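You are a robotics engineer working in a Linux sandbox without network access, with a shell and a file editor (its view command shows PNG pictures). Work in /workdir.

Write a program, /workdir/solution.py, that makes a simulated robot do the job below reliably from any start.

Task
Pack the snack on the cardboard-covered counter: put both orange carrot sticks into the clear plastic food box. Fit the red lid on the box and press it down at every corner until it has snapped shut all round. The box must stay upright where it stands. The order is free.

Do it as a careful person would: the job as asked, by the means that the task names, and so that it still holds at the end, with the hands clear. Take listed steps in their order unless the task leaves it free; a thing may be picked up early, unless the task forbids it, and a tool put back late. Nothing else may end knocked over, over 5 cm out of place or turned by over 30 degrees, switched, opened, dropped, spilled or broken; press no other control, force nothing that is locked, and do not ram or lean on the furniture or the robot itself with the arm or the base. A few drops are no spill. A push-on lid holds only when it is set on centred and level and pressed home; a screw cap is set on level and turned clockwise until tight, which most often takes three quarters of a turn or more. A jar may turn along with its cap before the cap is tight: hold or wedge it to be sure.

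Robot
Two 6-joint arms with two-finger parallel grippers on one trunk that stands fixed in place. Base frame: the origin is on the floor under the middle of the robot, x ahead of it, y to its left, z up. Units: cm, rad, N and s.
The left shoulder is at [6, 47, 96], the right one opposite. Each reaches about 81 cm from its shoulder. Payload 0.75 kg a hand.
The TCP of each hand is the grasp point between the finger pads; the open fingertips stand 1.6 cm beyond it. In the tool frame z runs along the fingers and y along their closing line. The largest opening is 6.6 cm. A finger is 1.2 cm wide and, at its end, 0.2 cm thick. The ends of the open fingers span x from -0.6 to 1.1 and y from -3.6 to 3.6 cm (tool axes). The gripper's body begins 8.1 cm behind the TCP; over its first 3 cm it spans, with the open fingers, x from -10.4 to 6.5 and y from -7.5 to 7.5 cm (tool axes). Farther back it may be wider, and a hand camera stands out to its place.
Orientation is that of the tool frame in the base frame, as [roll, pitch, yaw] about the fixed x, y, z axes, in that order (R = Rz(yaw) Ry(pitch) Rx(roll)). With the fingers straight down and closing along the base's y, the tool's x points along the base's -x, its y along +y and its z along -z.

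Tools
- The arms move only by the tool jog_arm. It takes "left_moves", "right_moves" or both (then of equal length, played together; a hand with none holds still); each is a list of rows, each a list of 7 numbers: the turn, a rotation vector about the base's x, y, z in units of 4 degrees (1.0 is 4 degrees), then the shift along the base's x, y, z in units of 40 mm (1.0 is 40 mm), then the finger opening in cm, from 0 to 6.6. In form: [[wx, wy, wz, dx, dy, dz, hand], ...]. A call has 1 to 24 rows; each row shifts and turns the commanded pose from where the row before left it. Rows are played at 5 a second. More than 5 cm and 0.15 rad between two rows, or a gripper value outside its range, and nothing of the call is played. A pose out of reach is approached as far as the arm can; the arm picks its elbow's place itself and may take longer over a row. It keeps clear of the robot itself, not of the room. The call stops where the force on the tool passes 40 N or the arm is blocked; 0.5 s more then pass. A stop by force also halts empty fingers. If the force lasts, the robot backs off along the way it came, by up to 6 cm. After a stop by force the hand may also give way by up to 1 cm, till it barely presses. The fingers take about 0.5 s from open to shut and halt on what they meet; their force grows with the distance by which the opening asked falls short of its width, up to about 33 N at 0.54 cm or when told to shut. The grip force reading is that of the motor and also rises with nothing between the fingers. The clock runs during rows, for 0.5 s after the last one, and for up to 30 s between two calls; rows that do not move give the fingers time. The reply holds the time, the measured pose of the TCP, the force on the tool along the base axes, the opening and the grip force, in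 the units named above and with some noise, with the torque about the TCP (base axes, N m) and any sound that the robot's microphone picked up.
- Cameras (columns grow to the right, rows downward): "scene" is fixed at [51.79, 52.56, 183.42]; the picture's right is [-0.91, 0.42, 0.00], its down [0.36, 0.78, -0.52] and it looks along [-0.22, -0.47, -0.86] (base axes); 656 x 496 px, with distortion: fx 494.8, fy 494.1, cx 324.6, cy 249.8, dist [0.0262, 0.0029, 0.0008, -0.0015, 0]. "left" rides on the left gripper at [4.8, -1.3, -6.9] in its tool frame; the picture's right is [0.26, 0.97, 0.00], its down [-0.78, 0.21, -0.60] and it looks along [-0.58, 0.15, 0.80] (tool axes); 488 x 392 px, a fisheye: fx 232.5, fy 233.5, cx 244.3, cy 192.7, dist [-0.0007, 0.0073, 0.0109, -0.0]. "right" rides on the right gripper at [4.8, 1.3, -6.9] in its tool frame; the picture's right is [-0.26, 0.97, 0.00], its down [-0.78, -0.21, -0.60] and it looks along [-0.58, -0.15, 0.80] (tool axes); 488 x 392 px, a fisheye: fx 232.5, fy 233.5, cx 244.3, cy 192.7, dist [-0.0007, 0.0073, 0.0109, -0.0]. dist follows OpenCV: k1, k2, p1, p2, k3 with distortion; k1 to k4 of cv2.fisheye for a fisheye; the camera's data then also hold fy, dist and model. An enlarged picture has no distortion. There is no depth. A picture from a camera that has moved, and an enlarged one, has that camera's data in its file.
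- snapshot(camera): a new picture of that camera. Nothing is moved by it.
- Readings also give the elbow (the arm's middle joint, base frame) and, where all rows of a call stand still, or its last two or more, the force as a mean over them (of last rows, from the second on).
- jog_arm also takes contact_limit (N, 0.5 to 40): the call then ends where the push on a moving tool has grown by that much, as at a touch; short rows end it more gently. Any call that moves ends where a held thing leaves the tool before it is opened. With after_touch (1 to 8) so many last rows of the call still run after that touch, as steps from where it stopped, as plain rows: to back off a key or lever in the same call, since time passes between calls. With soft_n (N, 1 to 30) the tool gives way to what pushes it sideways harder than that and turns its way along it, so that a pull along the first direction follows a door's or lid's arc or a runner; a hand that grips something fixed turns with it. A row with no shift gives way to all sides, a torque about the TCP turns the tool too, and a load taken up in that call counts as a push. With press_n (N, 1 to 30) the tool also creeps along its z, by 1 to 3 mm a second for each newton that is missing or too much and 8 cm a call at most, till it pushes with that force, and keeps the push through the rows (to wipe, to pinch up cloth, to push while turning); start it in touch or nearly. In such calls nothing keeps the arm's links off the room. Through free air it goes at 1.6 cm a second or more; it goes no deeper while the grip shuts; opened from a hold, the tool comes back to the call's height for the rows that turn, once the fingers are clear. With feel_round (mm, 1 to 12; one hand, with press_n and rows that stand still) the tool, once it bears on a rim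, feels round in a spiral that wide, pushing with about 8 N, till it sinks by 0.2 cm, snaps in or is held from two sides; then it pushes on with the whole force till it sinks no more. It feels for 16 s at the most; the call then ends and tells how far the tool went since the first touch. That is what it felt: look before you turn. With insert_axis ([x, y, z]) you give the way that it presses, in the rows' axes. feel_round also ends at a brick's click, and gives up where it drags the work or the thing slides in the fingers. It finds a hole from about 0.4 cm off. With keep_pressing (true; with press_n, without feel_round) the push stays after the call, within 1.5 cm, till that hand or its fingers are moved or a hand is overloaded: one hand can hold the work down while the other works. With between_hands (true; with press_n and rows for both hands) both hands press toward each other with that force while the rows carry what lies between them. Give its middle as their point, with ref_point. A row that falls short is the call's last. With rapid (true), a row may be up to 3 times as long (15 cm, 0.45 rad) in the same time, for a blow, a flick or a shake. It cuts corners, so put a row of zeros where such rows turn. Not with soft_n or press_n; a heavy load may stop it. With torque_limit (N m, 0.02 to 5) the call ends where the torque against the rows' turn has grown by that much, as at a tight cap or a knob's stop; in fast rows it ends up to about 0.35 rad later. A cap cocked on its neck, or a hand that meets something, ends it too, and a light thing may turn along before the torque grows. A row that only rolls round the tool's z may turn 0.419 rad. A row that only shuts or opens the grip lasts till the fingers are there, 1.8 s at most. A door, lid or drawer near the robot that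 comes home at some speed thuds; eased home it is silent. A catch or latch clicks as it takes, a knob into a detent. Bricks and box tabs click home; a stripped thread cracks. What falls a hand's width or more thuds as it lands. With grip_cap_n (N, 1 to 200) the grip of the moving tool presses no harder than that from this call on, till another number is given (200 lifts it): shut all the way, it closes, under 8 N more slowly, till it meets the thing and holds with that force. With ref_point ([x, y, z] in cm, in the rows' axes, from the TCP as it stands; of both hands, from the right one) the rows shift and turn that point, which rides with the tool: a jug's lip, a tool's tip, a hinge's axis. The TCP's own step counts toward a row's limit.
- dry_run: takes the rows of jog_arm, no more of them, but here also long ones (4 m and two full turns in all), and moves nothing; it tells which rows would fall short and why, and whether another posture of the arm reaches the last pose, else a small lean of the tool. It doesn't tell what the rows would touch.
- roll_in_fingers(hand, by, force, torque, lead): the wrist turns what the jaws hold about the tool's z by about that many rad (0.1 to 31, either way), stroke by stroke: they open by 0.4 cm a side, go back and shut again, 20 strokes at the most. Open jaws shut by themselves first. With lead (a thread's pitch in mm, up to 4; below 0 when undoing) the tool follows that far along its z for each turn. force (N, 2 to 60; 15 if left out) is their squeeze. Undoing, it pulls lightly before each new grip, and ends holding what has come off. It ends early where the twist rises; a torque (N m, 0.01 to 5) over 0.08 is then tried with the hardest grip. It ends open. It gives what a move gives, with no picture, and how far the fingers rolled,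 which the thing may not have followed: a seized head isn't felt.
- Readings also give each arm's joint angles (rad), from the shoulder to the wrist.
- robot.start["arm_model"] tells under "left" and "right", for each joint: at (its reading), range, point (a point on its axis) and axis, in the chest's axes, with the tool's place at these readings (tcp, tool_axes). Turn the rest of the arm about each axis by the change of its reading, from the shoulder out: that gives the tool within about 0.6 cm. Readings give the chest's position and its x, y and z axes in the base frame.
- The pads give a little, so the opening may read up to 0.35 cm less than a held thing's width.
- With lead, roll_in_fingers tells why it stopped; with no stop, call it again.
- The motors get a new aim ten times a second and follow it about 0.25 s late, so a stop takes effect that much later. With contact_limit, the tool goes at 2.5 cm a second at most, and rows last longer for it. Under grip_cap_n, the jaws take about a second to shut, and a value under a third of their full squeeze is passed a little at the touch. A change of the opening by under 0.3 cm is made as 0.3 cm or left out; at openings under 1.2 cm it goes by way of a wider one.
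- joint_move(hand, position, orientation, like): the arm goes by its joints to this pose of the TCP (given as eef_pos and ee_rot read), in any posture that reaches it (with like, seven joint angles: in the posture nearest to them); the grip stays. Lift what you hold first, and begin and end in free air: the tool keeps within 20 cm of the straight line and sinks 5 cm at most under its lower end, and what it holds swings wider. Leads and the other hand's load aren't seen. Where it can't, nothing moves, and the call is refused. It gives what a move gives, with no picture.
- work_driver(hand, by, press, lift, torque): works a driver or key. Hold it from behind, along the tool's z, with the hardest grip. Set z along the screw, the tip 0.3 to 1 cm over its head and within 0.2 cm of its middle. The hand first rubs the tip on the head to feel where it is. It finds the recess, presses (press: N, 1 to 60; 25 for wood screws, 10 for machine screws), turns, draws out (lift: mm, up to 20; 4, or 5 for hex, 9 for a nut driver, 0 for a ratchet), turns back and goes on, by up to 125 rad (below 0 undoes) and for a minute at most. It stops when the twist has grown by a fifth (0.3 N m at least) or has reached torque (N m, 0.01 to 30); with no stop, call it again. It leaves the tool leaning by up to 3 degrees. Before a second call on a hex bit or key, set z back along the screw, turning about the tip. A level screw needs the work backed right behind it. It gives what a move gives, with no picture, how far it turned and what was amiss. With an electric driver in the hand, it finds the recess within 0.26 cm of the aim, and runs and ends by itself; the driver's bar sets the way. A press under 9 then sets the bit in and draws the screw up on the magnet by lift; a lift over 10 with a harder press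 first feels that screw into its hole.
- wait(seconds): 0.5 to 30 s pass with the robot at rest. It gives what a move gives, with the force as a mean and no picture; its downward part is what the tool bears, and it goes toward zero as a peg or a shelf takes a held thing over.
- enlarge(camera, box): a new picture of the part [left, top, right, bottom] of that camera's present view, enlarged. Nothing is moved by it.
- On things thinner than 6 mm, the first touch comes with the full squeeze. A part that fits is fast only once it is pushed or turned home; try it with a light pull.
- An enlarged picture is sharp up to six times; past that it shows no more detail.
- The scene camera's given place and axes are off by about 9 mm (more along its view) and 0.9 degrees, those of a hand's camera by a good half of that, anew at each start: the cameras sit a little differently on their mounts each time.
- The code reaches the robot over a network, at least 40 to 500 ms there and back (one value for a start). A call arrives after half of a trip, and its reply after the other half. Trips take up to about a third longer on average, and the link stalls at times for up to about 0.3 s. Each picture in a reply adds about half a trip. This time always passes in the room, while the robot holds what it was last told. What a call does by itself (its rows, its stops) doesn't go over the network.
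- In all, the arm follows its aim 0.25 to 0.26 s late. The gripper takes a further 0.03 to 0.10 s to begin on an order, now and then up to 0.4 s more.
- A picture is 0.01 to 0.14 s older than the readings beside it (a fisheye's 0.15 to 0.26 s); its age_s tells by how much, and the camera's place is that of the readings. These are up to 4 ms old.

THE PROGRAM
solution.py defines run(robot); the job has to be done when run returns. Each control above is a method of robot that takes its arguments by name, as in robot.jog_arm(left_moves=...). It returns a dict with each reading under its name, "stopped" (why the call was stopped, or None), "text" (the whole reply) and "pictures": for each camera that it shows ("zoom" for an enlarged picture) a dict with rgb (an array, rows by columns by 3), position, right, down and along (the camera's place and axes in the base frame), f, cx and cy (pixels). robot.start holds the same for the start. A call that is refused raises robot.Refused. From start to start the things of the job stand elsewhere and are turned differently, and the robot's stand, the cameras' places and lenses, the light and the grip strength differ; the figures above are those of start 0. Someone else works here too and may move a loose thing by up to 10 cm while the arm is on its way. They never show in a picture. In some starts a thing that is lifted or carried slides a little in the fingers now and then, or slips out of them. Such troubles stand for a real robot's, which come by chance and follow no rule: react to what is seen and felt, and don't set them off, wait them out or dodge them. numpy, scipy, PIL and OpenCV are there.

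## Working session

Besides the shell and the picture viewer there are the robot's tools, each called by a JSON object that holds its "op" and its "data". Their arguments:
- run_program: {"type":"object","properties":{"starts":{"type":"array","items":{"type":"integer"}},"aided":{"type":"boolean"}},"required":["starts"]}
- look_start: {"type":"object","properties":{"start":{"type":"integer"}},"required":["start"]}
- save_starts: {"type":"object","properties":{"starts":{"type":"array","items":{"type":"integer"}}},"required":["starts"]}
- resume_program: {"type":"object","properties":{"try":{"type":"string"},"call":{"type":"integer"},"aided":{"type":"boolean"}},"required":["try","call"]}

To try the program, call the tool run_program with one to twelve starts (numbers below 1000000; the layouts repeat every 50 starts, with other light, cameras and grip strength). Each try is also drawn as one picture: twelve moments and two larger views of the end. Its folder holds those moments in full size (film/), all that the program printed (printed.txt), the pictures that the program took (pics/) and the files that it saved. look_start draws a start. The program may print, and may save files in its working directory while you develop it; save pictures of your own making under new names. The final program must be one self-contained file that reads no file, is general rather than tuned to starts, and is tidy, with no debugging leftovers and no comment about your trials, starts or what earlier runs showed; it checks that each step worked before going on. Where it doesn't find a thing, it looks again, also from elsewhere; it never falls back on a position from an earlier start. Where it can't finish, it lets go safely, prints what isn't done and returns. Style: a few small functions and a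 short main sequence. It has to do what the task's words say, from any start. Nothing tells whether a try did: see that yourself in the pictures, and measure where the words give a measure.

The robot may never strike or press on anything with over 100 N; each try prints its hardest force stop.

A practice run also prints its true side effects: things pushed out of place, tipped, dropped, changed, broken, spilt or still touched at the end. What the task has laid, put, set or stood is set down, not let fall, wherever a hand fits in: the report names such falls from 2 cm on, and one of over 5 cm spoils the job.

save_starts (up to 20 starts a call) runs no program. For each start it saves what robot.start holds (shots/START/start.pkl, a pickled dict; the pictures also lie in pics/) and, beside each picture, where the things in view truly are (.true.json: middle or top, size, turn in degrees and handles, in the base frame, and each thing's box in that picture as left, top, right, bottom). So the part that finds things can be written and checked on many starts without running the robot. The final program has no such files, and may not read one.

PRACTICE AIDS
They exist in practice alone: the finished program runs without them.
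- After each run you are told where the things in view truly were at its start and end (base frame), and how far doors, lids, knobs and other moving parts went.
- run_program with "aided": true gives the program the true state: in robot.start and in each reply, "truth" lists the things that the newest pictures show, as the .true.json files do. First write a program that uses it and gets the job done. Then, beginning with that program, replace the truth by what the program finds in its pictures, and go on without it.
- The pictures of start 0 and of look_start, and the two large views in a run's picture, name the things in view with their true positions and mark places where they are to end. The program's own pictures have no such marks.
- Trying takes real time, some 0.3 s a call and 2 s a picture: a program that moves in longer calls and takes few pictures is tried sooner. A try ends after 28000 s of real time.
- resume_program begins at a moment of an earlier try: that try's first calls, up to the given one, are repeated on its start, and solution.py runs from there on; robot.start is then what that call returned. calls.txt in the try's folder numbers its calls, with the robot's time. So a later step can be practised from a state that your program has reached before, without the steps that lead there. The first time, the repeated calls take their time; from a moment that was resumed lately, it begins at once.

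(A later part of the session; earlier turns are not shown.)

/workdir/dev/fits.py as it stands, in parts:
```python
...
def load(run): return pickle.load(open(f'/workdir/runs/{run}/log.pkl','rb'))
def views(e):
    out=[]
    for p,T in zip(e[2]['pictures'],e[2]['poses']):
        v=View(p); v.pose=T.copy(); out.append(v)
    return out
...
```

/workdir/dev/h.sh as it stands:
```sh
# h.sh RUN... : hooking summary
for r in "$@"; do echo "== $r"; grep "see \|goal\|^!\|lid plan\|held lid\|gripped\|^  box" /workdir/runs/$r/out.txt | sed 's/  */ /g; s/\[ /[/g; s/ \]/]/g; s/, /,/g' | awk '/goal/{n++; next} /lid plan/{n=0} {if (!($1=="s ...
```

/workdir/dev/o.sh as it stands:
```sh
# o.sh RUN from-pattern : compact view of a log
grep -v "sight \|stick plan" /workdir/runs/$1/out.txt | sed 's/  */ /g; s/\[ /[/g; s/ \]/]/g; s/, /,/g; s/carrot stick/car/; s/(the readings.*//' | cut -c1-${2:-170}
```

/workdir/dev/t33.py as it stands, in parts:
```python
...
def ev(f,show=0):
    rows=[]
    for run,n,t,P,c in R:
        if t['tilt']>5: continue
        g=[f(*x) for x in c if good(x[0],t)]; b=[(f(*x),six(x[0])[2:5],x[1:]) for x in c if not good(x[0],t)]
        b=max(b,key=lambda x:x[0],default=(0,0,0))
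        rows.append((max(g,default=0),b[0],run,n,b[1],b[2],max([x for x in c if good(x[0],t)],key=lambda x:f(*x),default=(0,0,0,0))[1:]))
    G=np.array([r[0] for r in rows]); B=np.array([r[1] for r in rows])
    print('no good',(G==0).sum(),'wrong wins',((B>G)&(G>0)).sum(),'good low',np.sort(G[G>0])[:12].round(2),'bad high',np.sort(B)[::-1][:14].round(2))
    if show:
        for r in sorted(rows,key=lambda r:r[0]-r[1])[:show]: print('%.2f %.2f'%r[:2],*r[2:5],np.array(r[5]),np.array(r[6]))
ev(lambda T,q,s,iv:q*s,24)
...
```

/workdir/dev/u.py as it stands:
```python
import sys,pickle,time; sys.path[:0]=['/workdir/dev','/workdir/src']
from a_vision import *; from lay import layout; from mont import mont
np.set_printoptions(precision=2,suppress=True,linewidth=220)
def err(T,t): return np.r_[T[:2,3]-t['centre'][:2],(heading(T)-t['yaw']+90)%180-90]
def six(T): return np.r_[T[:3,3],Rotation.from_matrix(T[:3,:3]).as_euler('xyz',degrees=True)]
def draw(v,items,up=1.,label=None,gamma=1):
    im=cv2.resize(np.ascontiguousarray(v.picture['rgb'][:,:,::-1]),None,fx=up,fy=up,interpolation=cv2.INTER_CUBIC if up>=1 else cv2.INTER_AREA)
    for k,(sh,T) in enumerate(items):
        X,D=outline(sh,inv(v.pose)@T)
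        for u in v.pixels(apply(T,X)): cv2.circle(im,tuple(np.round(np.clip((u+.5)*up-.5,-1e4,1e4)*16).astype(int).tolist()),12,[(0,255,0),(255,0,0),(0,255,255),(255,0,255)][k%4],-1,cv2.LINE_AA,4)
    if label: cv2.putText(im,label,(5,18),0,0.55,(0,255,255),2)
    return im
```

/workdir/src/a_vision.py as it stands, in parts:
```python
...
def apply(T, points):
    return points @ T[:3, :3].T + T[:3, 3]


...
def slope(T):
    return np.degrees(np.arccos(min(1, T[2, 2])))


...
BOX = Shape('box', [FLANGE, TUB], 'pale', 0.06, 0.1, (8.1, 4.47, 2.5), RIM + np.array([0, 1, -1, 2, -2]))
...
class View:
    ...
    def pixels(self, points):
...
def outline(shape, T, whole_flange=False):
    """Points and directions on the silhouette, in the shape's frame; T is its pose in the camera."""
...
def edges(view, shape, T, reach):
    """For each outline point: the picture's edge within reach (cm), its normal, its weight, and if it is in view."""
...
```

{"op": "run_program", "data": {"starts": [53,57,60,61,62,63,65,67], "aided": true}}

```text
start 53: the program ran to its end; ended at 372 s after 221 calls; force stops 0; side effects: none; picture: runs/029_start53/film.png
truly, at the start (base frame, cm): carrot stick middle [47.3, 17.2, 92.0], turned -112.0 degrees; food box middle [46.3, -1.7, 94.5], turned -55.0 degrees; carrot stick middle [38.3, 16.5, 92.0], turned -16.0 degrees; lid middle [41.0, -22.0, 93.3], turned -90.0 degrees; battery pack middle [61.9, 6.0, 94.1], turned -90.0 degrees
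truly, at the end (base frame, cm): carrot stick middle [44.6, -1.1, 92.4], turned -50.0 degrees; food box middle [45.5, -1.8, 94.5], turned -54.0 degrees; carrot stick middle [45.0, -1.7, 93.5], turned -56.0 degrees; countertop sample middle [48.0, -63.5, 94.5], turned -90.0 degrees; countertop sample middle [48.0, -63.6, 92.5], turned -92.0 degrees
truly, parts that move: cordless driver trigger slides from 0 (shut) to 8 (open) mm: -0 at the start, -0 to -0 on the way, -0 at the end; driver bit turns from 0 (shut) to 360 (open) degrees: -0 at the start, -0 to -0 on the way, -0 at the end; right door hinge slides from 0 (shut) to 8 (open) mm: -0 at the start, -0 to -0 on the way, -0 at the end; outer right hinge screw slides from 0 (shut) to 12 (open) mm: 0 at the start, 0 to 0 on the way, 0 at the end; inner right hinge screw slides from 0 (shut) to 12 (open) mm: 0 at the start, 0 to 0 on the way, 0 at the end; left door hinge slides from 0 (shut) to 8 (open) mm: -0 at the start, -0 to -0 on the way, -0 at the end; inner left hinge screw slides from 0 (shut) to 12 (open) mm: 0 at the start, 0 to 0 on the way, 0 at the end; outer left hinge screw slides from 0 (shut) to 12 (open) mm: 0 at the start, 0 to 0 on the way, 0 at the end
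! sticks seen 0.00 0 37.0
! sticks seen 0.55 1 125.6
! sticks seen 1.29 2 214.2
! end 221 372.1

start 57: the program ran to its end; ended at 423 s after 231 calls; force stops 0; side effects: none; picture: runs/029_start57/film.png
truly, at the start (base frame, cm): carrot stick middle [32.0, 21.3, 92.0], turned 82.0 degrees; food box middle [37.6, -0.3, 94.5], turned 92.0 degrees; carrot stick middle [37.9, 15.6, 92.0], turned 123.0 degrees; lid middle [36.0, -22.0, 93.3], turned -90.0 degrees; battery pack middle [56.9, 6.0, 94.1], turned -90.0 degrees; right door hinge middle [61.8, 21.0, 93.8], slid to -0.0 (shut 0.0, open 0.8)
truly, at the end (base frame, cm): carrot stick middle [37.6, -0.2, 92.4], turned 91.0 degrees; food box middle [37.0, 0.2, 94.5], turned 93.0 degrees; carrot stick middle [37.1, 0.0, 93.5], turned 91.0 degrees; countertop sample middle [43.0, -63.5, 94.5], turned -90.0 degrees; countertop sample middle [42.9, -63.6, 92.5], turned -93.0 degrees; countertop sample middle [43.1, -76.1, 94.5], turned -90.0 degrees; countertop sample middle [43.0, -76.2, 92.5], turned -87.0 degrees
truly, parts that move: right door hinge slides from 0 (shut) to 8 (open) mm: -0 at the start, -0 to -0 on the way, -0 at the end; outer right hinge screw slides from 0 (shut) to 12 (open) mm: 0 at the start, 0 to 0 on the way, 0 at the end; inner right hinge screw slides from 0 (shut) to 12 (open) mm: 0 at the start, 0 to 0 on the way, 0 at the end; cordless driver trigger slides from 0 (shut) to 8 (open) mm: -0 at the start, -0 to -0 on the way, -0 at the end; inner left hinge screw slides from 0 (shut) to 12 (open) mm: 0 at the start, 0 to 0 on the way, 0 at the end; outer left hinge screw slides from 0 (shut) to 12 (open) mm: 0 at the start, 0 to 0 on the way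, 0 at the end; left door hinge slides from 0 (shut) to 8 (open) mm: -0 at the start, -0 to -0 on the way, -0 at the end; driver bit turns from 0 (shut) to 360 (open) degrees: -0 at the start, -0 to -0 on the way, -0 at the end
! sticks seen 0.00 0 39.2
! sticks seen 0.85 1 119.7
! sticks seen 1.01 2 206.7
! the right arm was stopped: stopped in row 4 (right hand): the held thing left the tool; the commanded pose is now the measured one 123 253.2
! end 231 422.8

start 60: the program ran to its end; ended at 362 s after 199 calls; force stops 0; side effects: none; picture: runs/029_start60/film.png
truly, at the start (base frame, cm): carrot stick middle [50.4, 14.7, 92.0], turned -33.0 degrees; food box middle [40.8, -3.8, 94.5], turned -88.0 degrees; carrot stick middle [32.7, 19.2, 92.0], turned -138.0 degrees; lid middle [36.0, -27.0, 93.3], turned -90.0 degrees; battery pack middle [56.9, 1.0, 94.1], turned -90.0 degrees; outer right hinge screw middle [59.7, 13.6, 94.6], slid to 0.0 (shut 0.0, open 1.2); inner right hinge screw middle [59.7, 18.4, 94.6], slid to 0.0 (shut 0.0, open 1.2); right door hinge middle [61.8, 16.0, 93.8], slid to -0.0 (shut 0.0, open 0.8)
truly, at the end (base frame, cm): carrot stick middle [37.5, -4.8, 92.5], turned -72.0 degrees; food box middle [37.1, -6.8, 94.5], turned -80.0 degrees; carrot stick middle [38.7, -5.0, 92.4], turned -72.0 degrees; countertop sample middle [43.0, -68.5, 94.5], turned -90.0 degrees; countertop sample middle [43.0, -68.6, 92.5], turned -92.0 degrees
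truly, parts that move: outer right hinge screw slides from 0 (shut) to 12 (open) mm: 0 at the start, 0 to 0 on the way, 0 at the end; inner right hinge screw slides from 0 (shut) to 12 (open) mm: 0 at the start, 0 to 0 on the way, 0 at the end; right door hinge slides from 0 (shut) to 8 (open) mm: -0 at the start, -0 to -0 on the way, -0 at the end; cordless driver trigger slides from 0 (shut) to 8 (open) mm: -0 at the start, -0 to -0 on the way, -0 at the end; driver bit turns from 0 (shut) to 360 (open) degrees: -0 at the start, -0 to -0 on the way, -0 at the end; driver direction switch turns from 0 (shut) to 50 (open) degrees: 0 at the start, 0 to 0 on the way, 0 at the end; left door hinge slides from 0 (shut) to 8 (open) mm: -0 at the start, -0 to -0 on the way, -0 at the end; inner left hinge screw slides from 0 (shut) to 12 (open) mm: 0 at the start, 0 to 0 on the way, 0 at the end
! sticks seen 0.00 0 36.4
! sticks seen 1.09 1 126.3
! sticks seen 1.35 2 214.4
! end 199 361.9

start 61: the program ran to its end; ended at 390 s after 216 calls; force stops 0; side effects: none; picture: runs/029_start61/film.png
truly, at the start (base frame, cm): carrot stick middle [44.3, 31.7, 92.0], turned 17.0 degrees; food box middle [40.2, -0.8, 94.5], turned 89.0 degrees; carrot stick middle [43.8, 24.2, 92.0], turned 40.0 degrees; countertop sample middle [43.0, -63.5, 94.5], turned -90.0 degrees; countertop sample middle [43.0, -63.6, 92.5], turned -92.0 degrees; lid middle [36.0, -22.0, 93.3], turned -90.0 degrees; battery pack middle [56.9, 6.0, 94.1], turned -90.0 degrees; countertop sample middle [43.1, -76.1, 94.5], turned -90.0 degrees; countertop sample middle [43.1, -76.2, 92.5], turned -87.0 degrees; outer right hinge screw middle [59.7, 18.6, 94.6], slid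 to 0.0 (shut 0.0, open 1.2); inner right hinge screw middle [59.7, 23.4, 94.6], slid to 0.0 (shut 0.0, open 1.2); right door hinge middle [61.8, 21.0, 93.8], slid to -0.0 (shut 0.0, open 0.8); quartz offcut middle [67.0, -54.0, 92.5], turned -87.0 degrees
truly, at the end (base frame, cm): carrot stick middle [38.4, 0.1, 92.5], turned -93.0 degrees; food box middle [39.1, 0.3, 94.5], turned 91.0 degrees; carrot stick middle [39.9, -0.3, 92.4], turned 86.0 degrees; countertop sample middle [43.0, -63.5, 94.5], turned -90.0 degrees; countertop sample middle [43.0, -63.6, 92.5], turned -92.0 degrees; countertop sample middle [43.1, -76.1, 94.5], turned -90.0 degrees; countertop sample middle [43.1, -76.2, 92.5], turned -87.0 degrees
truly, parts that move: outer right hinge screw slides from 0 (shut) to 12 (open) mm: 0 at the start, 0 to 0 on the way, 0 at the end; inner right hinge screw slides from 0 (shut) to 12 (open) mm: 0 at the start, 0 to 0 on the way, 0 at the end; right door hinge slides from 0 (shut) to 8 (open) mm: -0 at the start, -0 to -0 on the way, -0 at the end; outer left hinge screw slides from 0 (shut) to 12 (open) mm: 0 at the start, 0 to 0 on the way, 0 at the end; inner left hinge screw slides from 0 (shut) to 12 (open) mm: 0 at the start, 0 to 0 on the way, 0 at the end; cordless driver trigger slides from 0 (shut) to 8 (open) mm: -0 at the start, -0 to -0 on the way, -0 at the end; driver bit turns from 0 (shut) to 360 (open) degrees: -0 at the start, -0 to -0 on the way, -0 at the end; left door hinge slides from 0 (shut) to 8 (open) mm: -0 at the start, -0 to -0 on the way, -0 at the end
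! sticks seen 0.00 0 39.7
! sticks seen 0.84 1 133.5
! sticks seen 1.73 2 227.8
! end 216 390.1

start 62: the program ran to its end; ended at 395 s after 200 calls; force stops 0; side effects: none; picture: runs/029_start62/film.png
truly, at the start (base frame, cm): carrot stick middle [28.5, 23.4, 92.0], turned 20.0 degrees; food box middle [35.2, 5.0, 94.5], turned 26.0 degrees; carrot stick middle [43.0, 33.7, 92.0], turned 159.0 degrees; countertop sample middle [38.0, -58.5, 94.5], turned -90.0 degrees; countertop sample middle [38.0, -58.6, 92.5], turned -92.0 degrees; countertop sample middle [38.1, -71.1, 94.5], turned -90.0 degrees; battery pack middle [51.9, 11.0, 94.1], turned -90.0 degrees; outer right hinge screw middle [54.7, 23.6, 94.6], slid to 0.0 (shut 0.0, open 1.2); countertop sample middle [38.1, -71.2, 92.5], turned -87.0 degrees; inner right hinge screw middle [54.7, 28.4, 94.6], slid to 0.0 (shut 0.0, open 1.2); right door hinge middle [56.8, 26.0, 93.8], slid to -0.0 (shut 0.0, open 0.8); lid middle [31.0, -17.0, 93.3], turned -90.0 degrees; quartz offcut middle [62.0, -49.0, 92.5], turned -87.0 degrees; countertop sample middle [38.1, -83.3, 94.5], turned -92.0 degrees; cordless driver trigger middle [63.1, 8.2, 94.1], slid to -0.0 (shut 0.0, open 0.8); countertop sample middle [38.0, -83.2, 92.5], turned -90.0 degrees
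truly, at the end (base frame, cm): carrot stick middle [35.9, 4.5, 92.4], turned 27.0 degrees; food box middle [36.2, 4.4, 94.5], turned 27.0 degrees; carrot stick middle [36.3, 4.9, 93.5], turned -152.0 degrees; countertop sample middle [38.0, -58.5, 94.5], turned -90.0 degrees; countertop sample middle [38.0, -58.6, 92.5], turned -92.0 degrees; countertop sample middle [38.1, -71.1, 94.5], turned -90.0 degrees; countertop sample middle [38.1, -71.2, 92.5], turned -87.0 degrees; inner left hinge screw middle [54.7, 49.6, 94.6], slid to 0.0 (shut 0.0, open 1.2); left door hinge middle [56.8, 52.0, 93.8], slid to -0.0 (shut 0.0, open 0.8); inner right hinge screw middle [54.7, 28.4, 94.6], slid to 0.0 (shut 0.0, open 1.2)
truly, parts that move: outer right hinge screw slides from 0 (shut) to 12 (open) mm: 0 at the start, 0 to 0 on the way, 0 at the end; inner right hinge screw slides from 0 (shut) to 12 (open) mm: 0 at the start, 0 to 0 on the way, 0 at the end; right door hinge slides from 0 (shut) to 8 (open) mm: -0 at the start, -0 to -0 on the way, -0 at the end; cordless driver trigger slides from 0 (shut) to 8 (open) mm: -0 at the start, -0 to -0 on the way, -0 at the end; inner left hinge screw slides from 0 (shut) to 12 (open) mm: 0 at the start, 0 to 0 on the way, 0 at the end; left door hinge slides from 0 (shut) to 8 (open) mm: -0 at the start, -0 to -0 on the way, -0 at the end; driver bit turns from 0 (shut) to 360 (open) degrees: -0 at the start, -0 to -0 on the way, -0 at the end; outer left hinge screw slides from 0 (shut) to 12 (open) mm: 0 at the start, 0 to 0 on the way, 0 at the end
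! sticks seen 0.00 0 34.8
! sticks seen 0.87 1 115.9
! sticks seen 1.16 2 196.4
! end 200 394.6

start 63: the program ran to its end; ended at 734 s after 361 calls; force stops 1, the hardest at 42 N; side effects: food box was pushed out of place; picture: runs/029_start63/film.png
truly, at the start (base frame, cm): carrot stick middle [45.1, 15.4, 92.0], turned 32.0 degrees; food box middle [47.5, -9.7, 94.5], turned -20.0 degrees; carrot stick middle [44.2, 24.9, 92.0], turned 99.0 degrees; lid middle [41.0, -27.0, 93.3], turned -90.0 degrees; left door hinge middle [66.8, 42.0, 93.8], slid to -0.0 (shut 0.0, open 0.8); battery pack middle [61.9, 1.0, 94.1], turned -90.0 degrees
truly, at the end (base frame, cm): carrot stick middle [41.0, -28.4, 92.4], turned -91.0 degrees; food box middle [41.1, -28.1, 94.5], turned -92.0 degrees; lid middle [41.1, -28.1, 97.4], turned -92.0 degrees; countertop sample middle [48.0, -68.5, 94.5], turned -90.0 degrees; countertop sample middle [47.9, -68.6, 92.5], turned -93.0 degrees
truly, parts that move: left door hinge slides from 0 (shut) to 8 (open) mm: -0 at the start, -0 to -0 on the way, -0 at the end; cordless driver trigger slides from 0 (shut) to 8 (open) mm: -0 at the start, -0 to -0 on the way, -0 at the end; outer right hinge screw slides from 0 (shut) to 12 (open) mm: 0 at the start, 0 to 0 on the way, 0 at the end; driver bit turns from 0 (shut) to 360 (open) degrees: -0 at the start, -0 to -0 on the way, -0 at the end; inner right hinge screw slides from 0 (shut) to 12 (open) mm: 0 at the start, 0 to 0 on the way, 0 at the end; right door hinge slides from 0 (shut) to 8 (open) mm: -0 at the start, -0 to -0 on the way, -0 at the end; inner left hinge screw slides from 0 (shut) to 12 (open) mm: 0 at the start, 0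 to 0 on the way, 0 at the end; outer left hinge screw slides from 0 (shut) to 12 (open) mm: 0 at the start, 0 to 0 on the way, 0 at the end
! sticks seen 0.00 0 37.6
! sticks seen 0.00 0 111.4
! sticks seen 0.83 1 185.9
! sticks seen 0.84 1 265.6
! sticks seen 1.13 2 328.8
! the lid does not snap 249 445.1
! the lid did not sit right 271 479.8
! the right arm was stopped: stopped in row 4 (right hand): the force on the tool passed its limit at 42 N (the readings are from after the stop); the commanded pose is now the measured one
! the right camera does not find the box
! the right camera does not find the box
! the right camera does not find the box
! no lid is found 306 568.1
! the right camera does not find the box
! the right camera does not find the box
! the right camera does not find the box
! no lid is found 333 646.8
! the right camera does not find the box
! the right camera does not find the box
! the right camera does not find the box
! no lid is found 360 723.5
! Not done: the carrot sticks are in the box, but the lid is not shut.
! end 361 733.9

start 65: the program ran to its end; ended at 546 s after 311 calls; force stops 0; side effects: none; picture: runs/029_start65/film.png
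truly, at the start (base frame, cm): carrot stick middle [26.7, 19.7, 92.0], turned 76.0 degrees; food box middle [42.1, 1.2, 94.5], turned 85.0 degrees; carrot stick middle [43.7, 18.6, 92.0], turned 54.0 degrees; countertop sample middle [38.0, -63.5, 94.5], turned -90.0 degrees; countertop sample middle [38.0, -63.6, 92.5], turned -92.0 degrees; outer right hinge screw middle [54.7, 18.6, 94.6], slid to 0.0 (shut 0.0, open 1.2); inner right hinge screw middle [54.7, 23.4, 94.6], slid to 0.0 (shut 0.0, open 1.2); lid middle [31.0, -22.0, 93.3], turned -90.0 degrees; battery pack middle [51.9, 6.0, 94.1], turned -90.0 degrees; right door hinge middle [56.8, 21.0, 93.8], slid to -0.0 (shut 0.0, open 0.8); countertop sample middle [38.1, -76.1, 94.5], turned -90.0 degrees; countertop sample middle [38.1, -76.2, 92.5], turned -87.0 degrees; quartz offcut middle [62.0, -54.0, 92.5], turned -87.0 degrees; cordless driver trigger middle [63.1, 3.2, 94.1], slid to -0.0 (shut 0.0, open 0.8); cordless driver middle [62.2, 4.3, 94.1], turned -90.0 degrees; quartz offcut middle [62.0, -30.0, 92.5], turned -93.0 degrees
truly, at the end (base frame, cm): carrot stick middle [41.5, 1.6, 92.4], turned 83.0 degrees; food box middle [41.0, 1.8, 94.5], turned 86.0 degrees; carrot stick middle [40.3, 1.9, 92.5], turned 84.0 degrees; countertop sample middle [38.0, -63.5, 94.5], turned -90.0 degrees; countertop sample middle [38.0, -63.6, 92.5], turned -92.0 degrees; countertop sample middle [38.1, -76.1, 94.5], turned -90.0 degrees; countertop sample middle [38.1, -76.2, 92.5], turned -87.0 degrees
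truly, parts that move: outer right hinge screw slides from 0 (shut) to 12 (open) mm: 0 at the start, 0 to 0 on the way, 0 at the end; inner right hinge screw slides from 0 (shut) to 12 (open) mm: 0 at the start, 0 to 0 on the way, 0 at the end; right door hinge slides from 0 (shut) to 8 (open) mm: -0 at the start, -0 to -0 on the way, -0 at the end; cordless driver trigger slides from 0 (shut) to 8 (open) mm: -0 at the start, -0 to -0 on the way, -0 at the end; driver bit turns from 0 (shut) to 360 (open) degrees: -0 at the start, -0 to -0 on the way, -0 at the end; distance meter measure button slides from 0 (shut) to 3 (open) mm: -0 at the start, -0 to -0 on the way, -0 at the end; distance meter clear button slides from 0 (shut) to 3 (open) mm: -0 at the start, -0 to -0 on the way, -0 at the end; inner left hinge screw slides from 0 (shut) to 12 (open) mm: 0 at the start, 0 to 0 on the way, 0 at the end
! sticks seen 0.00 0 37.7
! sticks seen 1.01 1 127.3
! sticks seen 1.84 2 207.0
! the lid does not sit level on the box 154 296.9
! the lid did not sit right 180 338.4
! end 311 546.2

start 67: the program ran to its end; ended at 520 s after 257 calls; force stops 0; side effects: none; picture: runs/029_start67/film.png
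truly, at the start (base frame, cm): carrot stick middle [42.3, 24.1, 92.0], turned -54.0 degrees; food box middle [41.6, 6.5, 94.5], turned 96.0 degrees; carrot stick middle [30.2, 16.5, 92.0], turned -93.0 degrees; countertop sample middle [38.0, -58.5, 94.5], turned -90.0 degrees; countertop sample middle [38.0, -58.6, 92.5], turned -92.0 degrees; battery pack middle [51.9, 11.0, 94.1], turned -90.0 degrees; outer right hinge screw middle [54.7, 23.6, 94.6], slid to 0.0 (shut 0.0, open 1.2); countertop sample middle [38.1, -71.1, 94.5], turned -90.0 degrees; inner right hinge screw middle [54.7, 28.4, 94.6], slid to 0.0 (shut 0.0, open 1.2); countertop sample middle [38.1, -71.2, 92.5], turned -87.0 degrees; right door hinge middle [56.8, 26.0, 93.8], slid to -0.0 (shut 0.0, open 0.8); lid middle [31.0, -17.0, 93.3], turned -90.0 degrees; quartz offcut middle [62.0, -49.0, 92.5], turned -87.0 degrees; cordless driver trigger middle [63.1, 8.2, 94.1], slid to -0.0 (shut 0.0, open 0.8); cordless driver middle [62.2, 9.3, 94.1], turned -90.0 degrees; countertop sample middle [38.1, -83.3, 94.5], turned -92.0 degrees
truly, at the end (base frame, cm): carrot stick middle [40.5, 6.5, 93.5], turned -87.0 degrees; food box middle [40.5, 6.7, 94.5], turned 95.0 degrees; carrot stick middle [40.4, 6.6, 92.4], turned -88.0 degrees; countertop sample middle [38.0, -58.5, 94.5], turned -90.0 degrees; countertop sample middle [38.0, -58.6, 92.5], turned -92.0 degrees; countertop sample middle [38.1, -71.1, 94.5], turned -90.0 degrees; countertop sample middle [38.1, -71.2, 92.5], turned -87.0 degrees; inner right hinge screw middle [54.7, 28.4, 94.6], slid to 0.0 (shut 0.0, open 1.2)
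truly, parts that move: outer right hinge screw slides from 0 (shut) to 12 (open) mm: 0 at the start, 0 to 0 on the way, 0 at the end; inner right hinge screw slides from 0 (shut) to 12 (open) mm: 0 at the start, 0 to 0 on the way, 0 at the end; right door hinge slides from 0 (shut) to 8 (open) mm: -0 at the start, -0 to -0 on the way, -0 at the end; cordless driver trigger slides from 0 (shut) to 8 (open) mm: -0 at the start, -0 to -0 on the way, -0 at the end; left door hinge slides from 0 (shut) to 8 (open) mm: -0 at the start, -0 to -0 on the way, -0 at the end; suction lifter pump slides from 0 (shut) to 12 (open) mm: -0 at the start, -0 to -0 on the way, -0 at the end; driver bit turns from 0 (shut) to 360 (open) degrees: -0 at the start, -0 to -0 on the way, -0 at the end; inner left hinge screw slides from 0 (shut) to 12 (open) mm: 0 at the start, 0 to 0 on the way, 0 at the end
! sticks seen 0.00 0 48.8
! the carrot stick is no longer where it was 25 69.6
! the box does not seem to stand level
! the box does not seem to stand level
! the box does not seem to stand level
! sticks seen 0.00 0 186.7
! sticks seen 0.80 1 253.3
! sticks seen 1.26 2 330.3
! end 257 520.2
```

```bash
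cd /workdir; sh dev/o.sh 029_start63 170 | sed -n '/^find lid/,$p' | grep -v "goal\|close lid" | sed -n '2,5p;14,32p'; echo; sh dev/o.sh 029_start60 170 | grep "laid\|opened\|pressed\| see \|found.*94.5" | cut -c1-150
```

```text
 found [41.11 -27.56 94.08 0. 0. 90.83] [(41.0,-27.0,93.3,-90.0,0)] skew [-0.18 1.05 -0.]
 lid plan -28 -2 180 [180,180] True
 watch [47.9 -10.19 98.19 -4.83 1.2 -17.75] 0.80
 gripped 1.9 94.65 [(41.2,-27.1,93.5,-91.0,3)]
 pressed 0 0 [0.23 0.19 -0.44 174.6 18.34 -121.15] [14.4,10.9,20.1] [(48.1,-10.5,97.9,-20.0,4)] [(48.1,-10.6,94.5,-20.0,0)]
 pressed 0 0 [0.06 0.23 -0.46 175.17 19.75 -120.92] [9.9,8.3,29.5] [(48.1,-10.5,97.9,-20.0,4)] [(48.1,-10.6,94.5,-20.0,0)]
! the lid does not snap 249 445.1
find lid [45.75 -11.91 98.36 0. 0. 159.22] right 251 448.6
 found [48.18 -10.71 98.61 3.86 3.92 160.12] [(48.0,-10.5,97.9,-20.0,4)] skew [-0.18 1.05 -0.]
 lid plan -10 0 180 [180,180] True
 gripped 1.92 98.89 [(48.2,-10.3,98.0,-20.0,5)]
! the lid did not sit right 271 479.8
 >> 273 485.5 ['heard: snap']
 >> 274 487.0 ['stopped in row 4 (right hand): the force on the tool passed its limit at 42 N 
! the right arm was stopped: stopped in row 4 (right hand): the force on the tool passed its limit at 42 N 
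find lid [38.3 -30.21 97.36 0. 0. 87.67] right 281 501.9
! the right camera does not find the box
find lid [41.46 -28.45 98.39 0. 0. 88.35] right 292 534.5
! the right camera does not find the box
find lid [41.14 -28.78 98. 0. 0. 88.59] right 303 561.8
! the right camera does not find the box
! no lid is found 306 568.1
find lid [38.3 -30.2 97.37 0. 0. 87.66] right 308 580.1

 found [41.1 -4.61 96.97 0. 0. 92.91] [(40.8,-3.8,94.5,-88.0,0)] skew [-1.14 -0.7 0.]
 laid 1.08 True [(50.4,14.7,92.0,-33.0,0),(40.7,-3.8,92.5,-92.0,3)] [(40.8,-3.8,94.5,-88.0,0)]
 opened [(50.4,14.7,92.0,-33.0,0),(40.7,-3.8,92.4,-92.0,0)] [(40.8,-3.8,94.5,-88.0,0)]
 found [39.08 -5. 94.87 0. 0. 93.29] [(40.8,-3.8,94.5,-88.0,0)] skew [-2.17 8.21 -0.03]
 laid 1.08 True [(40.5,-3.8,93.5,-89.0,1),(40.7,-3.8,92.4,-92.0,0)] [(40.8,-3.8,94.5,-88.0,0)]
 opened [(40.5,-3.8,93.5,-89.0,0),(40.7,-3.8,92.4,-92.0,0)] [(40.8,-3.8,94.5,-88.0,0)]
 found [41.17 -4.41 97.11 0. 0. 92.67] [(40.8,-3.8,94.5,-88.0,0)] skew [-0.46 -1.01 0.18]
 see [0.5 0.91 5.15 -16.24 5.49 0.41] 0.90 true [0.32 0.59 4.9] 1 tilt 17 124
 see [0.61 0.76 4.27 -10.38 5.09 0.18] 0.90 true [0.52 0.58 4.2] 0 tilt 11 129
 see [0.55 0.93 2.97 -10.15 5.09 0.03] 0.90 true [0.42 0.69 2.8] 0 tilt 11 134
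 see [-0.28 0.8 2.93 -9.93 4.74 0.26] 0.88 true [0.13 0.59 2.8] -1 tilt 11 137
 see [-0.51 0.91 1.86 -9.92 -0.02 -0.72] 0.88 true [-0.06 0.7 1.7] -2 tilt 10 140
 see [-0.47 -0.3 1.61 -9.38 -0.23 -0.11] 0.89 true [-0.08 0.4 1.5] -1 tilt 9 143
 see [-0.41 -1.62 1.02 -0.32 0.01 2.14] 1.00 true [0. 0. 0.9] 0 tilt 0 146
 pressed 0 0 [-0.36 0.06 -0.56 -179.52 19.31 -42.11] [8.8,10.0,16.5] [(39.2,-3.3,97.4,-86.0,0)] [(39.2,-3.3,94.5,-86.0,0)]
 pressed 5.6 2.2 [5.28 2.58 -0.49 -179.67 19.97 -47.76] [7.7,6.1,17.2] [(39.2,-3.3,97.4,-86.0,0)] [(39.2,-3.3,94.5,-86.0,0)]
 pressed -5.6 -2.2 [-5.75 -2.09 -0.37 -179.04 21.11 -36.05] [6.2,10.5,15.4] [(39.1,-3.4,97.5,-87.0,0)] [(39.1,-3.4,94.6,-87.0,0)]
 pressed 5.6 -2.2 [5.43 -2.03 -0.43 -179.56 18.4 -43.38] [3.7,4.3,17.6] [(39.2,-3.4,97.4,-87.0,0)] [(39.2,-3.4,94.5,-87.0,0)]
 pressed -5.6 2.2 [-5.62 2.13 -2.15 -178.87 27.49 -38.78] [2.6,3.8,5.7] [(37.1,-6.8,97.4,-80.0,0)] [(37.1,-6.8,94.5,-80.0,0)]
```

```bash
cd /workdir; for s in 53 57 61 62 63 65 67; do echo -n "$s: "; sh dev/h.sh 029_start$s | grep "^[45]  see" | cut -c1-100; done; grep -c "heard: snap" runs/029*/out.txt runs/026*/out.txt | sed 's/.*start//;s/.out.txt//' | tr '\n' ' '; cat runs/02[69]*/out.txt | grep "pressed" | grep -v "pressed 0 0" | sed 's/.*\[(\([^)]*\))\]$/\1/' | awk -F, '{print $3,$5}' | sort | uniq -c;  sh dev/o.sh 029_start67 150 | sed -n '1,16p'
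```

```text
53: 4  see [-0.72 0.9 2.05 -9.94 -0.01 0.58] 0.95 true [-0.13 0.84 2.] -1 tilt 10 151
5  see [-0.65 -0.42 1.7 -9.6 -0.14 0.01] 0.94 true [-0.02 0.14 1.8] 0 tilt 10 154
5  see [-0.71 -0.78 0.87 0.06 0.06 0.23] 0.95 true [-0.06 -0.08 0.9] 0 tilt 0 157
57: 4  see [-0.5 0.64 1.83 -9.93 -0.63 0.05] 0.90 true [0.08 -0.3 1.9] -1 tilt 10 171
5  see [-0.46 -0.39 1.78 -9.41 -0.4 -0.2] 0.90 true [-0.01 -0.2 1.9] 0 tilt 10 174
5  see [-0.51 -0.59 1.13 -2.67 -2.71 -0.31] 0.97 true [0.1 -0.1 1.2] 0 tilt 4 177
61: 4  see [-0.59 0.72 1.85 -10.21 0.03 -0.47] 0.89 true [0.1 -0.4 2.] -1 tilt 10 148
5  see [-0.37 -0.4 1.36 -9.45 -0.3 0.14] 0.87 true [-0.1 -0.1 1.4] 0 tilt 9 151
5  see [-0.41 -0.74 0.78 -0.14 0.18 0.23] 0.91 true [0. 0. 0.9] 0 tilt 0 154
62: 4  see [0.6 0.78 1.94 -9.76 0.1 -0.21] 0.94 true [0.09 0.63 1.8] 0 tilt 10 136
5  see [0.34 -0.38 1.69 -9.12 0.04 0.46] 0.94 true [-0.04 0.13 1.5] 1 tilt 10 139
5  see [0.27 -0.67 1.31 -2.57 -2.39 0.65] 0.97 true [-0.09 0.05 1.2] 1 tilt 4 142
63: 4  see [0.45 0.88 1.85 -10. 0.49 -0.03] 0.92 true [0.08 0.67 1.6] 0 tilt 11 217
5  see [0.75 -0.38 2.03 -9.14 0.05 -0.4] 0.92 true [0.03 0.22 1.8] 0 tilt 10 220
5  see [0.67 -0.67 1.42 -2.46 -2.77 -0.26] 0.97 true [-0.03 0.09 1.2] 0 tilt 4 223
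65: 4  see [-0.45 0.92 2.09 -9.53 -0.28 -0.3] 0.88 true [0.06 -0.7 1.8] 0 tilt 9 148
5  see [-0.54 -0.37 2. -8.95 -0.6 0.68] 0.89 true [0.03 -0.3 1.8] 2 tilt 8 151
5  see [-0.58 -0.54 1.54 -6.92 -1. 0.22] 0.97 true [0.02 -0.2 1.3] 2 tilt 7 154
4  see [-0.42 0.83 1.89 -9.95 0.14 -0.49] 0.88 true [0.06 -0.7 1.7] 0 tilt 10 239
5  see [-0.53 -0.4 1.87 -9.55 0.25 0.59] 0.89 true [0.01 -0.1 1.6] 1 tilt 9 242
5  see [-0.48 -0.7 1.07 -0.45 -0.02 0.28] 0.94 true [-0.01 0.1 0.9] 0 tilt 0 245
67: 4  see [-0.49 0.76 1.95 -9.73 -0.24 -0.] 0.86 true [0.05 -0.51 1.9] 0 tilt 10 183
5  see [-0.42 -0.37 1.95 -9.29 -0.18 0.2] 0.88 true [0.08 -0.21 1.9] 1 tilt 9 186
5  see [-0.51 -0.69 1.27 -3.02 -2.7 -0.11] 0.99 true [0.1 -0.01 1.2] 1 tilt 4 189
53:1 57:1 60:1 61:1 62:1 63:1 65:1 67:1 52:1 53:1 54:1 56:1 57:0 60:0 61:0 62:0 63:1 64:1      29  94.5  0
      7  94.6  0
      9  94.6  1
      2  94.7  1
      1  94.7  2
      2  94.8  3
      2  94.9  3
find box [60.64 -18.88 96.05 0. 0. 175.46] right 3 4.7
 found [51.86 -25.09 96.46 0. 0. 88.38] [(41.6,6.5,94.5,96.0,0)] skew [0.29 13.51 0.11]
! sticks seen 0.00 0 48.8
find car [31.24 16.29 92.85 0. 0. 87.11] right 13 52.0
 found [26.71 15.56 91.76 0. 0. 87.51] [(42.3,24.1,92.0,-54.0,0),(30.2,16.5,92.0,-93.0,0)] skew [0.29 13.51 0.11]
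 close car [27.75 15.41 91.49 0.04 1.43 87.78] 1.00 [(42.3,24.1,92.0,-54.0,0),(30.2,16.5,92.0,-93.0,0)]
 close car [27.75 15.41 91.49 0.04 1.43 87.78] 0.00 [(42.3,24.1,92.0,-54.0,0),(30.2,16.5,92.0,-93.0,0)]
! the car is no longer where it was 25 69.6
find box [51.86 -25.09 96.46 0. 0. 88.38] right 28 77.1
! the box does not seem to stand level
find box [60.25 -18.68 96.28 0. 0. 175.22] right 33 93.0
! the box does not seem to stand level
find box [56.33 -16.59 98.66 0. 0. 174.12] right 39 127.2
! the box does not seem to stand level
find box [40.3 6.88 97.05 0. 0. 94.26] left 46 152.3
 found [39.8 6.3 97.51 -0. 0. 95.41] [(41.6,6.5,94.5,96.0,0)] skew [-2.78 1.7 0.]
```

```bash
cd /workdir; grep "sight box" runs/029_start67/out.txt | head -7 | sed 's/  */ /g'; cd dev; python3 fits.py 029_start67 | awk '$2=="pale" && $3<13' | sed 's/  */ /g' | awk '{q=$(NF-1); if(q>b[$3]){b[$3]=q; l[$3]=$0}} END{for(k in l) print l[k]}'; python3 fits.py 029_start67 | awk '$2=="pale" && $3==3' | sed 's/  */ /g' | cut -c1-60
```

```text
 sight box [ 56.3 -24.5 97.3] m 0.47 q 0.55 s 0.58
 sight box [ 62.2 -18.4 91.5] m 0.43 q 0.51 s 0.51
 sight box [ 58.7 -21.4 98.1] m 0.28 q 0.47 s 0.54
 sight box [ 53.2 -25.2 96.8] m 0.49 q 0.52 s 0.53
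 sight box [ 56.9 -25.3 96.3] m 0.34 q 0.37 s 0.51
 sight box [ 50.6 -25.6 100.2] m 0.66 q 0.72 s 0.48
 sight box [ 52.3 -26.2 99.9] m 0.67 q 0.67 s 0.62
4 pale 3 [ 54.97 -15.82 99.49 2.59 -3.07 173.92] 0.35 1.2
12 pale 6 [ 56.35 -24.48 97.26 -8.43 -0.51 88.53] 0.55 1.2
23 pale 9 [ 52.55 -24.16 99.5 -6.51 23.83 81.73] 0.53 1.2
2 pale 3 [ 55.82 -16.3 98.97 2.74 -2.8 174.16] 0.34 1.2
3 pale 3 [ 56.23 -16.51 98.72 2.56 -2.65 174.28] 0.34 1.2
4 pale 3 [ 54.97 -15.82 99.49 2.59 -3.07 173.92] 0.35 1.2
5 pale 3 [ 55.66 -16.22 99.07 2.95 -2.87 174.01] 0.35 1.2
6 pale 3 [ 56.84 -16.88 98.35 3.18 -2.46 174.39] 0.34 1.2
7 pale 3 [ 59.38 -18.07 99.02 5.92 -15.54 165.27] 0.34 1.2
8 pale 3 [ 54.5 -15.56 99.77 -2.47 3.22 -6.23] 0.35 1.2
9 pale 3 [ 54.43 -15.52 99.82 2.48 -3.25 173.73] 0.34 1.2
10 pale 3 [ 60.64 -18.88 96.05 1.78 -1.14 175.46] 0.34 1.2
11 pale 3 [ 58.01 -28.61 96.48 0.96 4.12 -179.75] 0.30 1.2
```

```bash
cd /workdir/dev; python3 ff.py 3 029_start67:10,12,23; python3 fc.py 2>/dev/null; cat fc.py | head -12
```

```text
"""fc.py COLS RUN:i,j ... : the pale channel cropped round the thing"""
from fits import *
ims=[]
for a in sys.argv[2:]:
    run,ns=a.split(':'); F=[e for e in load(run) if e[0]=='fit']
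    for n in ns.split(','):
        e=F[int(n)]; v=views(e)[0]; sh=SH[e[1]]; P=v.pixels(apply(e[3][0],np.vstack(sh.parts))); c=(P.min(0)+P.max(0))/2; h=(P.max(0)-P.min(0)).max()*.62; up=220/h
        ch=cv2.getRectSubPix(cv2.resize(np.nan_to_num(v.colour['pale']),None,fx=up,fy=up),(440,440),tuple(map(float,c*up))); m=np.percentile(ch[ch>0],25)
        im=cv2.applyColorMap(np.uint8(np.clip((ch-m+.08)/.45,0,1)*255),cv2.COLORMAP_TURBO)
        cv2.putText(im,f'{run[-7:]} {n} m{m:.2f}',(5,18),0,.55,(255,255,255),2); ims.append(im)
c=int(sys.argv[1]); M=np.zeros((440*((len(ims)+c-1)//c),440*c,3),np.uint8)
for k,i in enumerate(ims): M[k//c*440:k//c*440+440,k%c*440:k%c*440+440]=i
```

View /workdir/v/a.png

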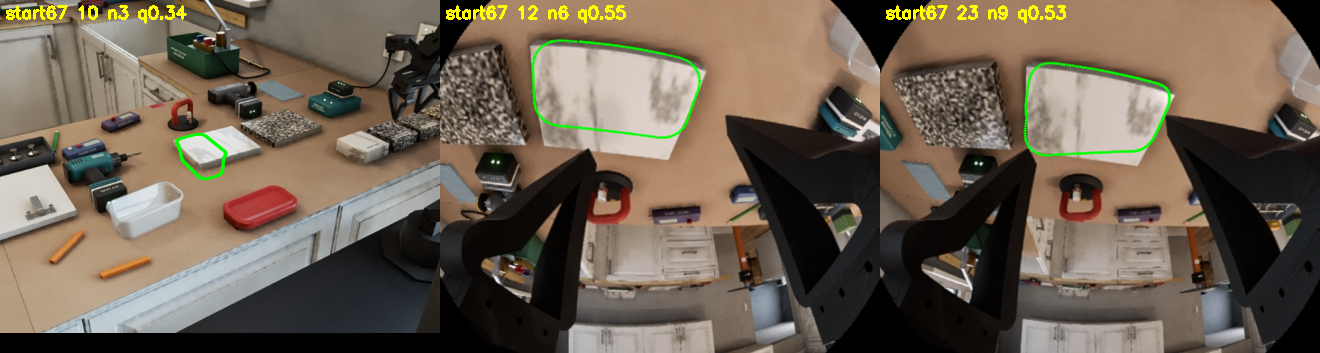

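```bash
cd /workdir/dev; cat > t58.py <<'E'
"""hand-camera box pictures: best logged fit per picture, refit, with corner quality"""
from fits import *
import glob,a_vision
cv2.setNumThreads(1)
D={}
for r in sorted(glob.glob('/workdir/runs/02[569]*')):
    run=r.split('/')[-1]
    for e in load(run):
        if e[0]=='fit' and e[1]=='pale' and e[2]['reach']==1.2 and e[2]['pictures'][0].get('model')=='fisheye':
            k=(run,e[2]['n']); D.setdefault(k,[]).append(e)
R=[]
for k,es in D.items():
    v=views(es[0])[0]; t=[t for t in es[0][2]['truth'] if t['name']=='food box']; best=None
    for e in sorted(es,key=lambda e:-e[3][1]/(1+(slope(e[3][0])/20)**2))[:1]:
        T=e[3][0]; p,at,nrm,w,iv=edges(v,BOX,T,0.12); m=w*(np.abs(((v.pixels(apply(T,p))-at)*nrm).sum(1))<0.1)
        pp,ways=outline(BOX,inv(v.pose)@T,True); c=np.abs(ways[:,0]*ways[:,1])>0.25
        ok=bool(t) and norm(T[:2,3]-t[0]['centre'][:2])<4.5
        R.append((k[0][4:]+':%d'%k[1],ok,e[3][1],m[c].mean()/np.sqrt(max(iv[c].mean(),.4)),c.mean(),slope(T)))
T=[r for r in R if r[1]]; A=np.array([r[2:] for r in T]); print(len(T),np.percentile(A,[0,2,10,50,100],axis=0).T)
print([(r[0],'%.2f %.2f'%r[2:4]) for r in sorted(T,key=lambda r:r[3])[:8]])
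print('false',[(r[0],'%.2f %.2f s%.0f'%(r[2],r[3],r[5])) for r in R if not r[1] and r[2]>.35])
E
time python3 t58.py
```

```text
227 [[ 0.56  0.66  0.74  0.84  1.03]
 [ 0.39  0.49  0.59  0.78  1.08]
 [ 0.16  0.16  0.16  0.18  0.24]
 [ 0.    0.1   0.24  1.35 13.28]]
[('start8:17', '0.78 0.39'), ('start63:178', '0.63 0.42'), ('start60:95', '0.66 0.43'), ('start57:6', '0.87 0.47'), ('start63:186', '0.75 0.49'), ('start0:11', '0.76 0.50'), ('start9:20', '0.72 0.50'), ('start61:37', '0.74 0.50')]
false [('start63:338', '0.36 0.05 s14'), ('start67:6', '0.55 0.11 s8'), ('start67:9', '0.52 0.18 s5'), ('start67:31', '0.72 0.13 s3'), ('start67:36', '0.67 0.07 s0'), ('start67:39', '0.52 0.07 s6'), ('start67:42', '0.61 0.16 s5')]
real	0m8.204s
user	0m4.835s
sys	0m0.979s
```

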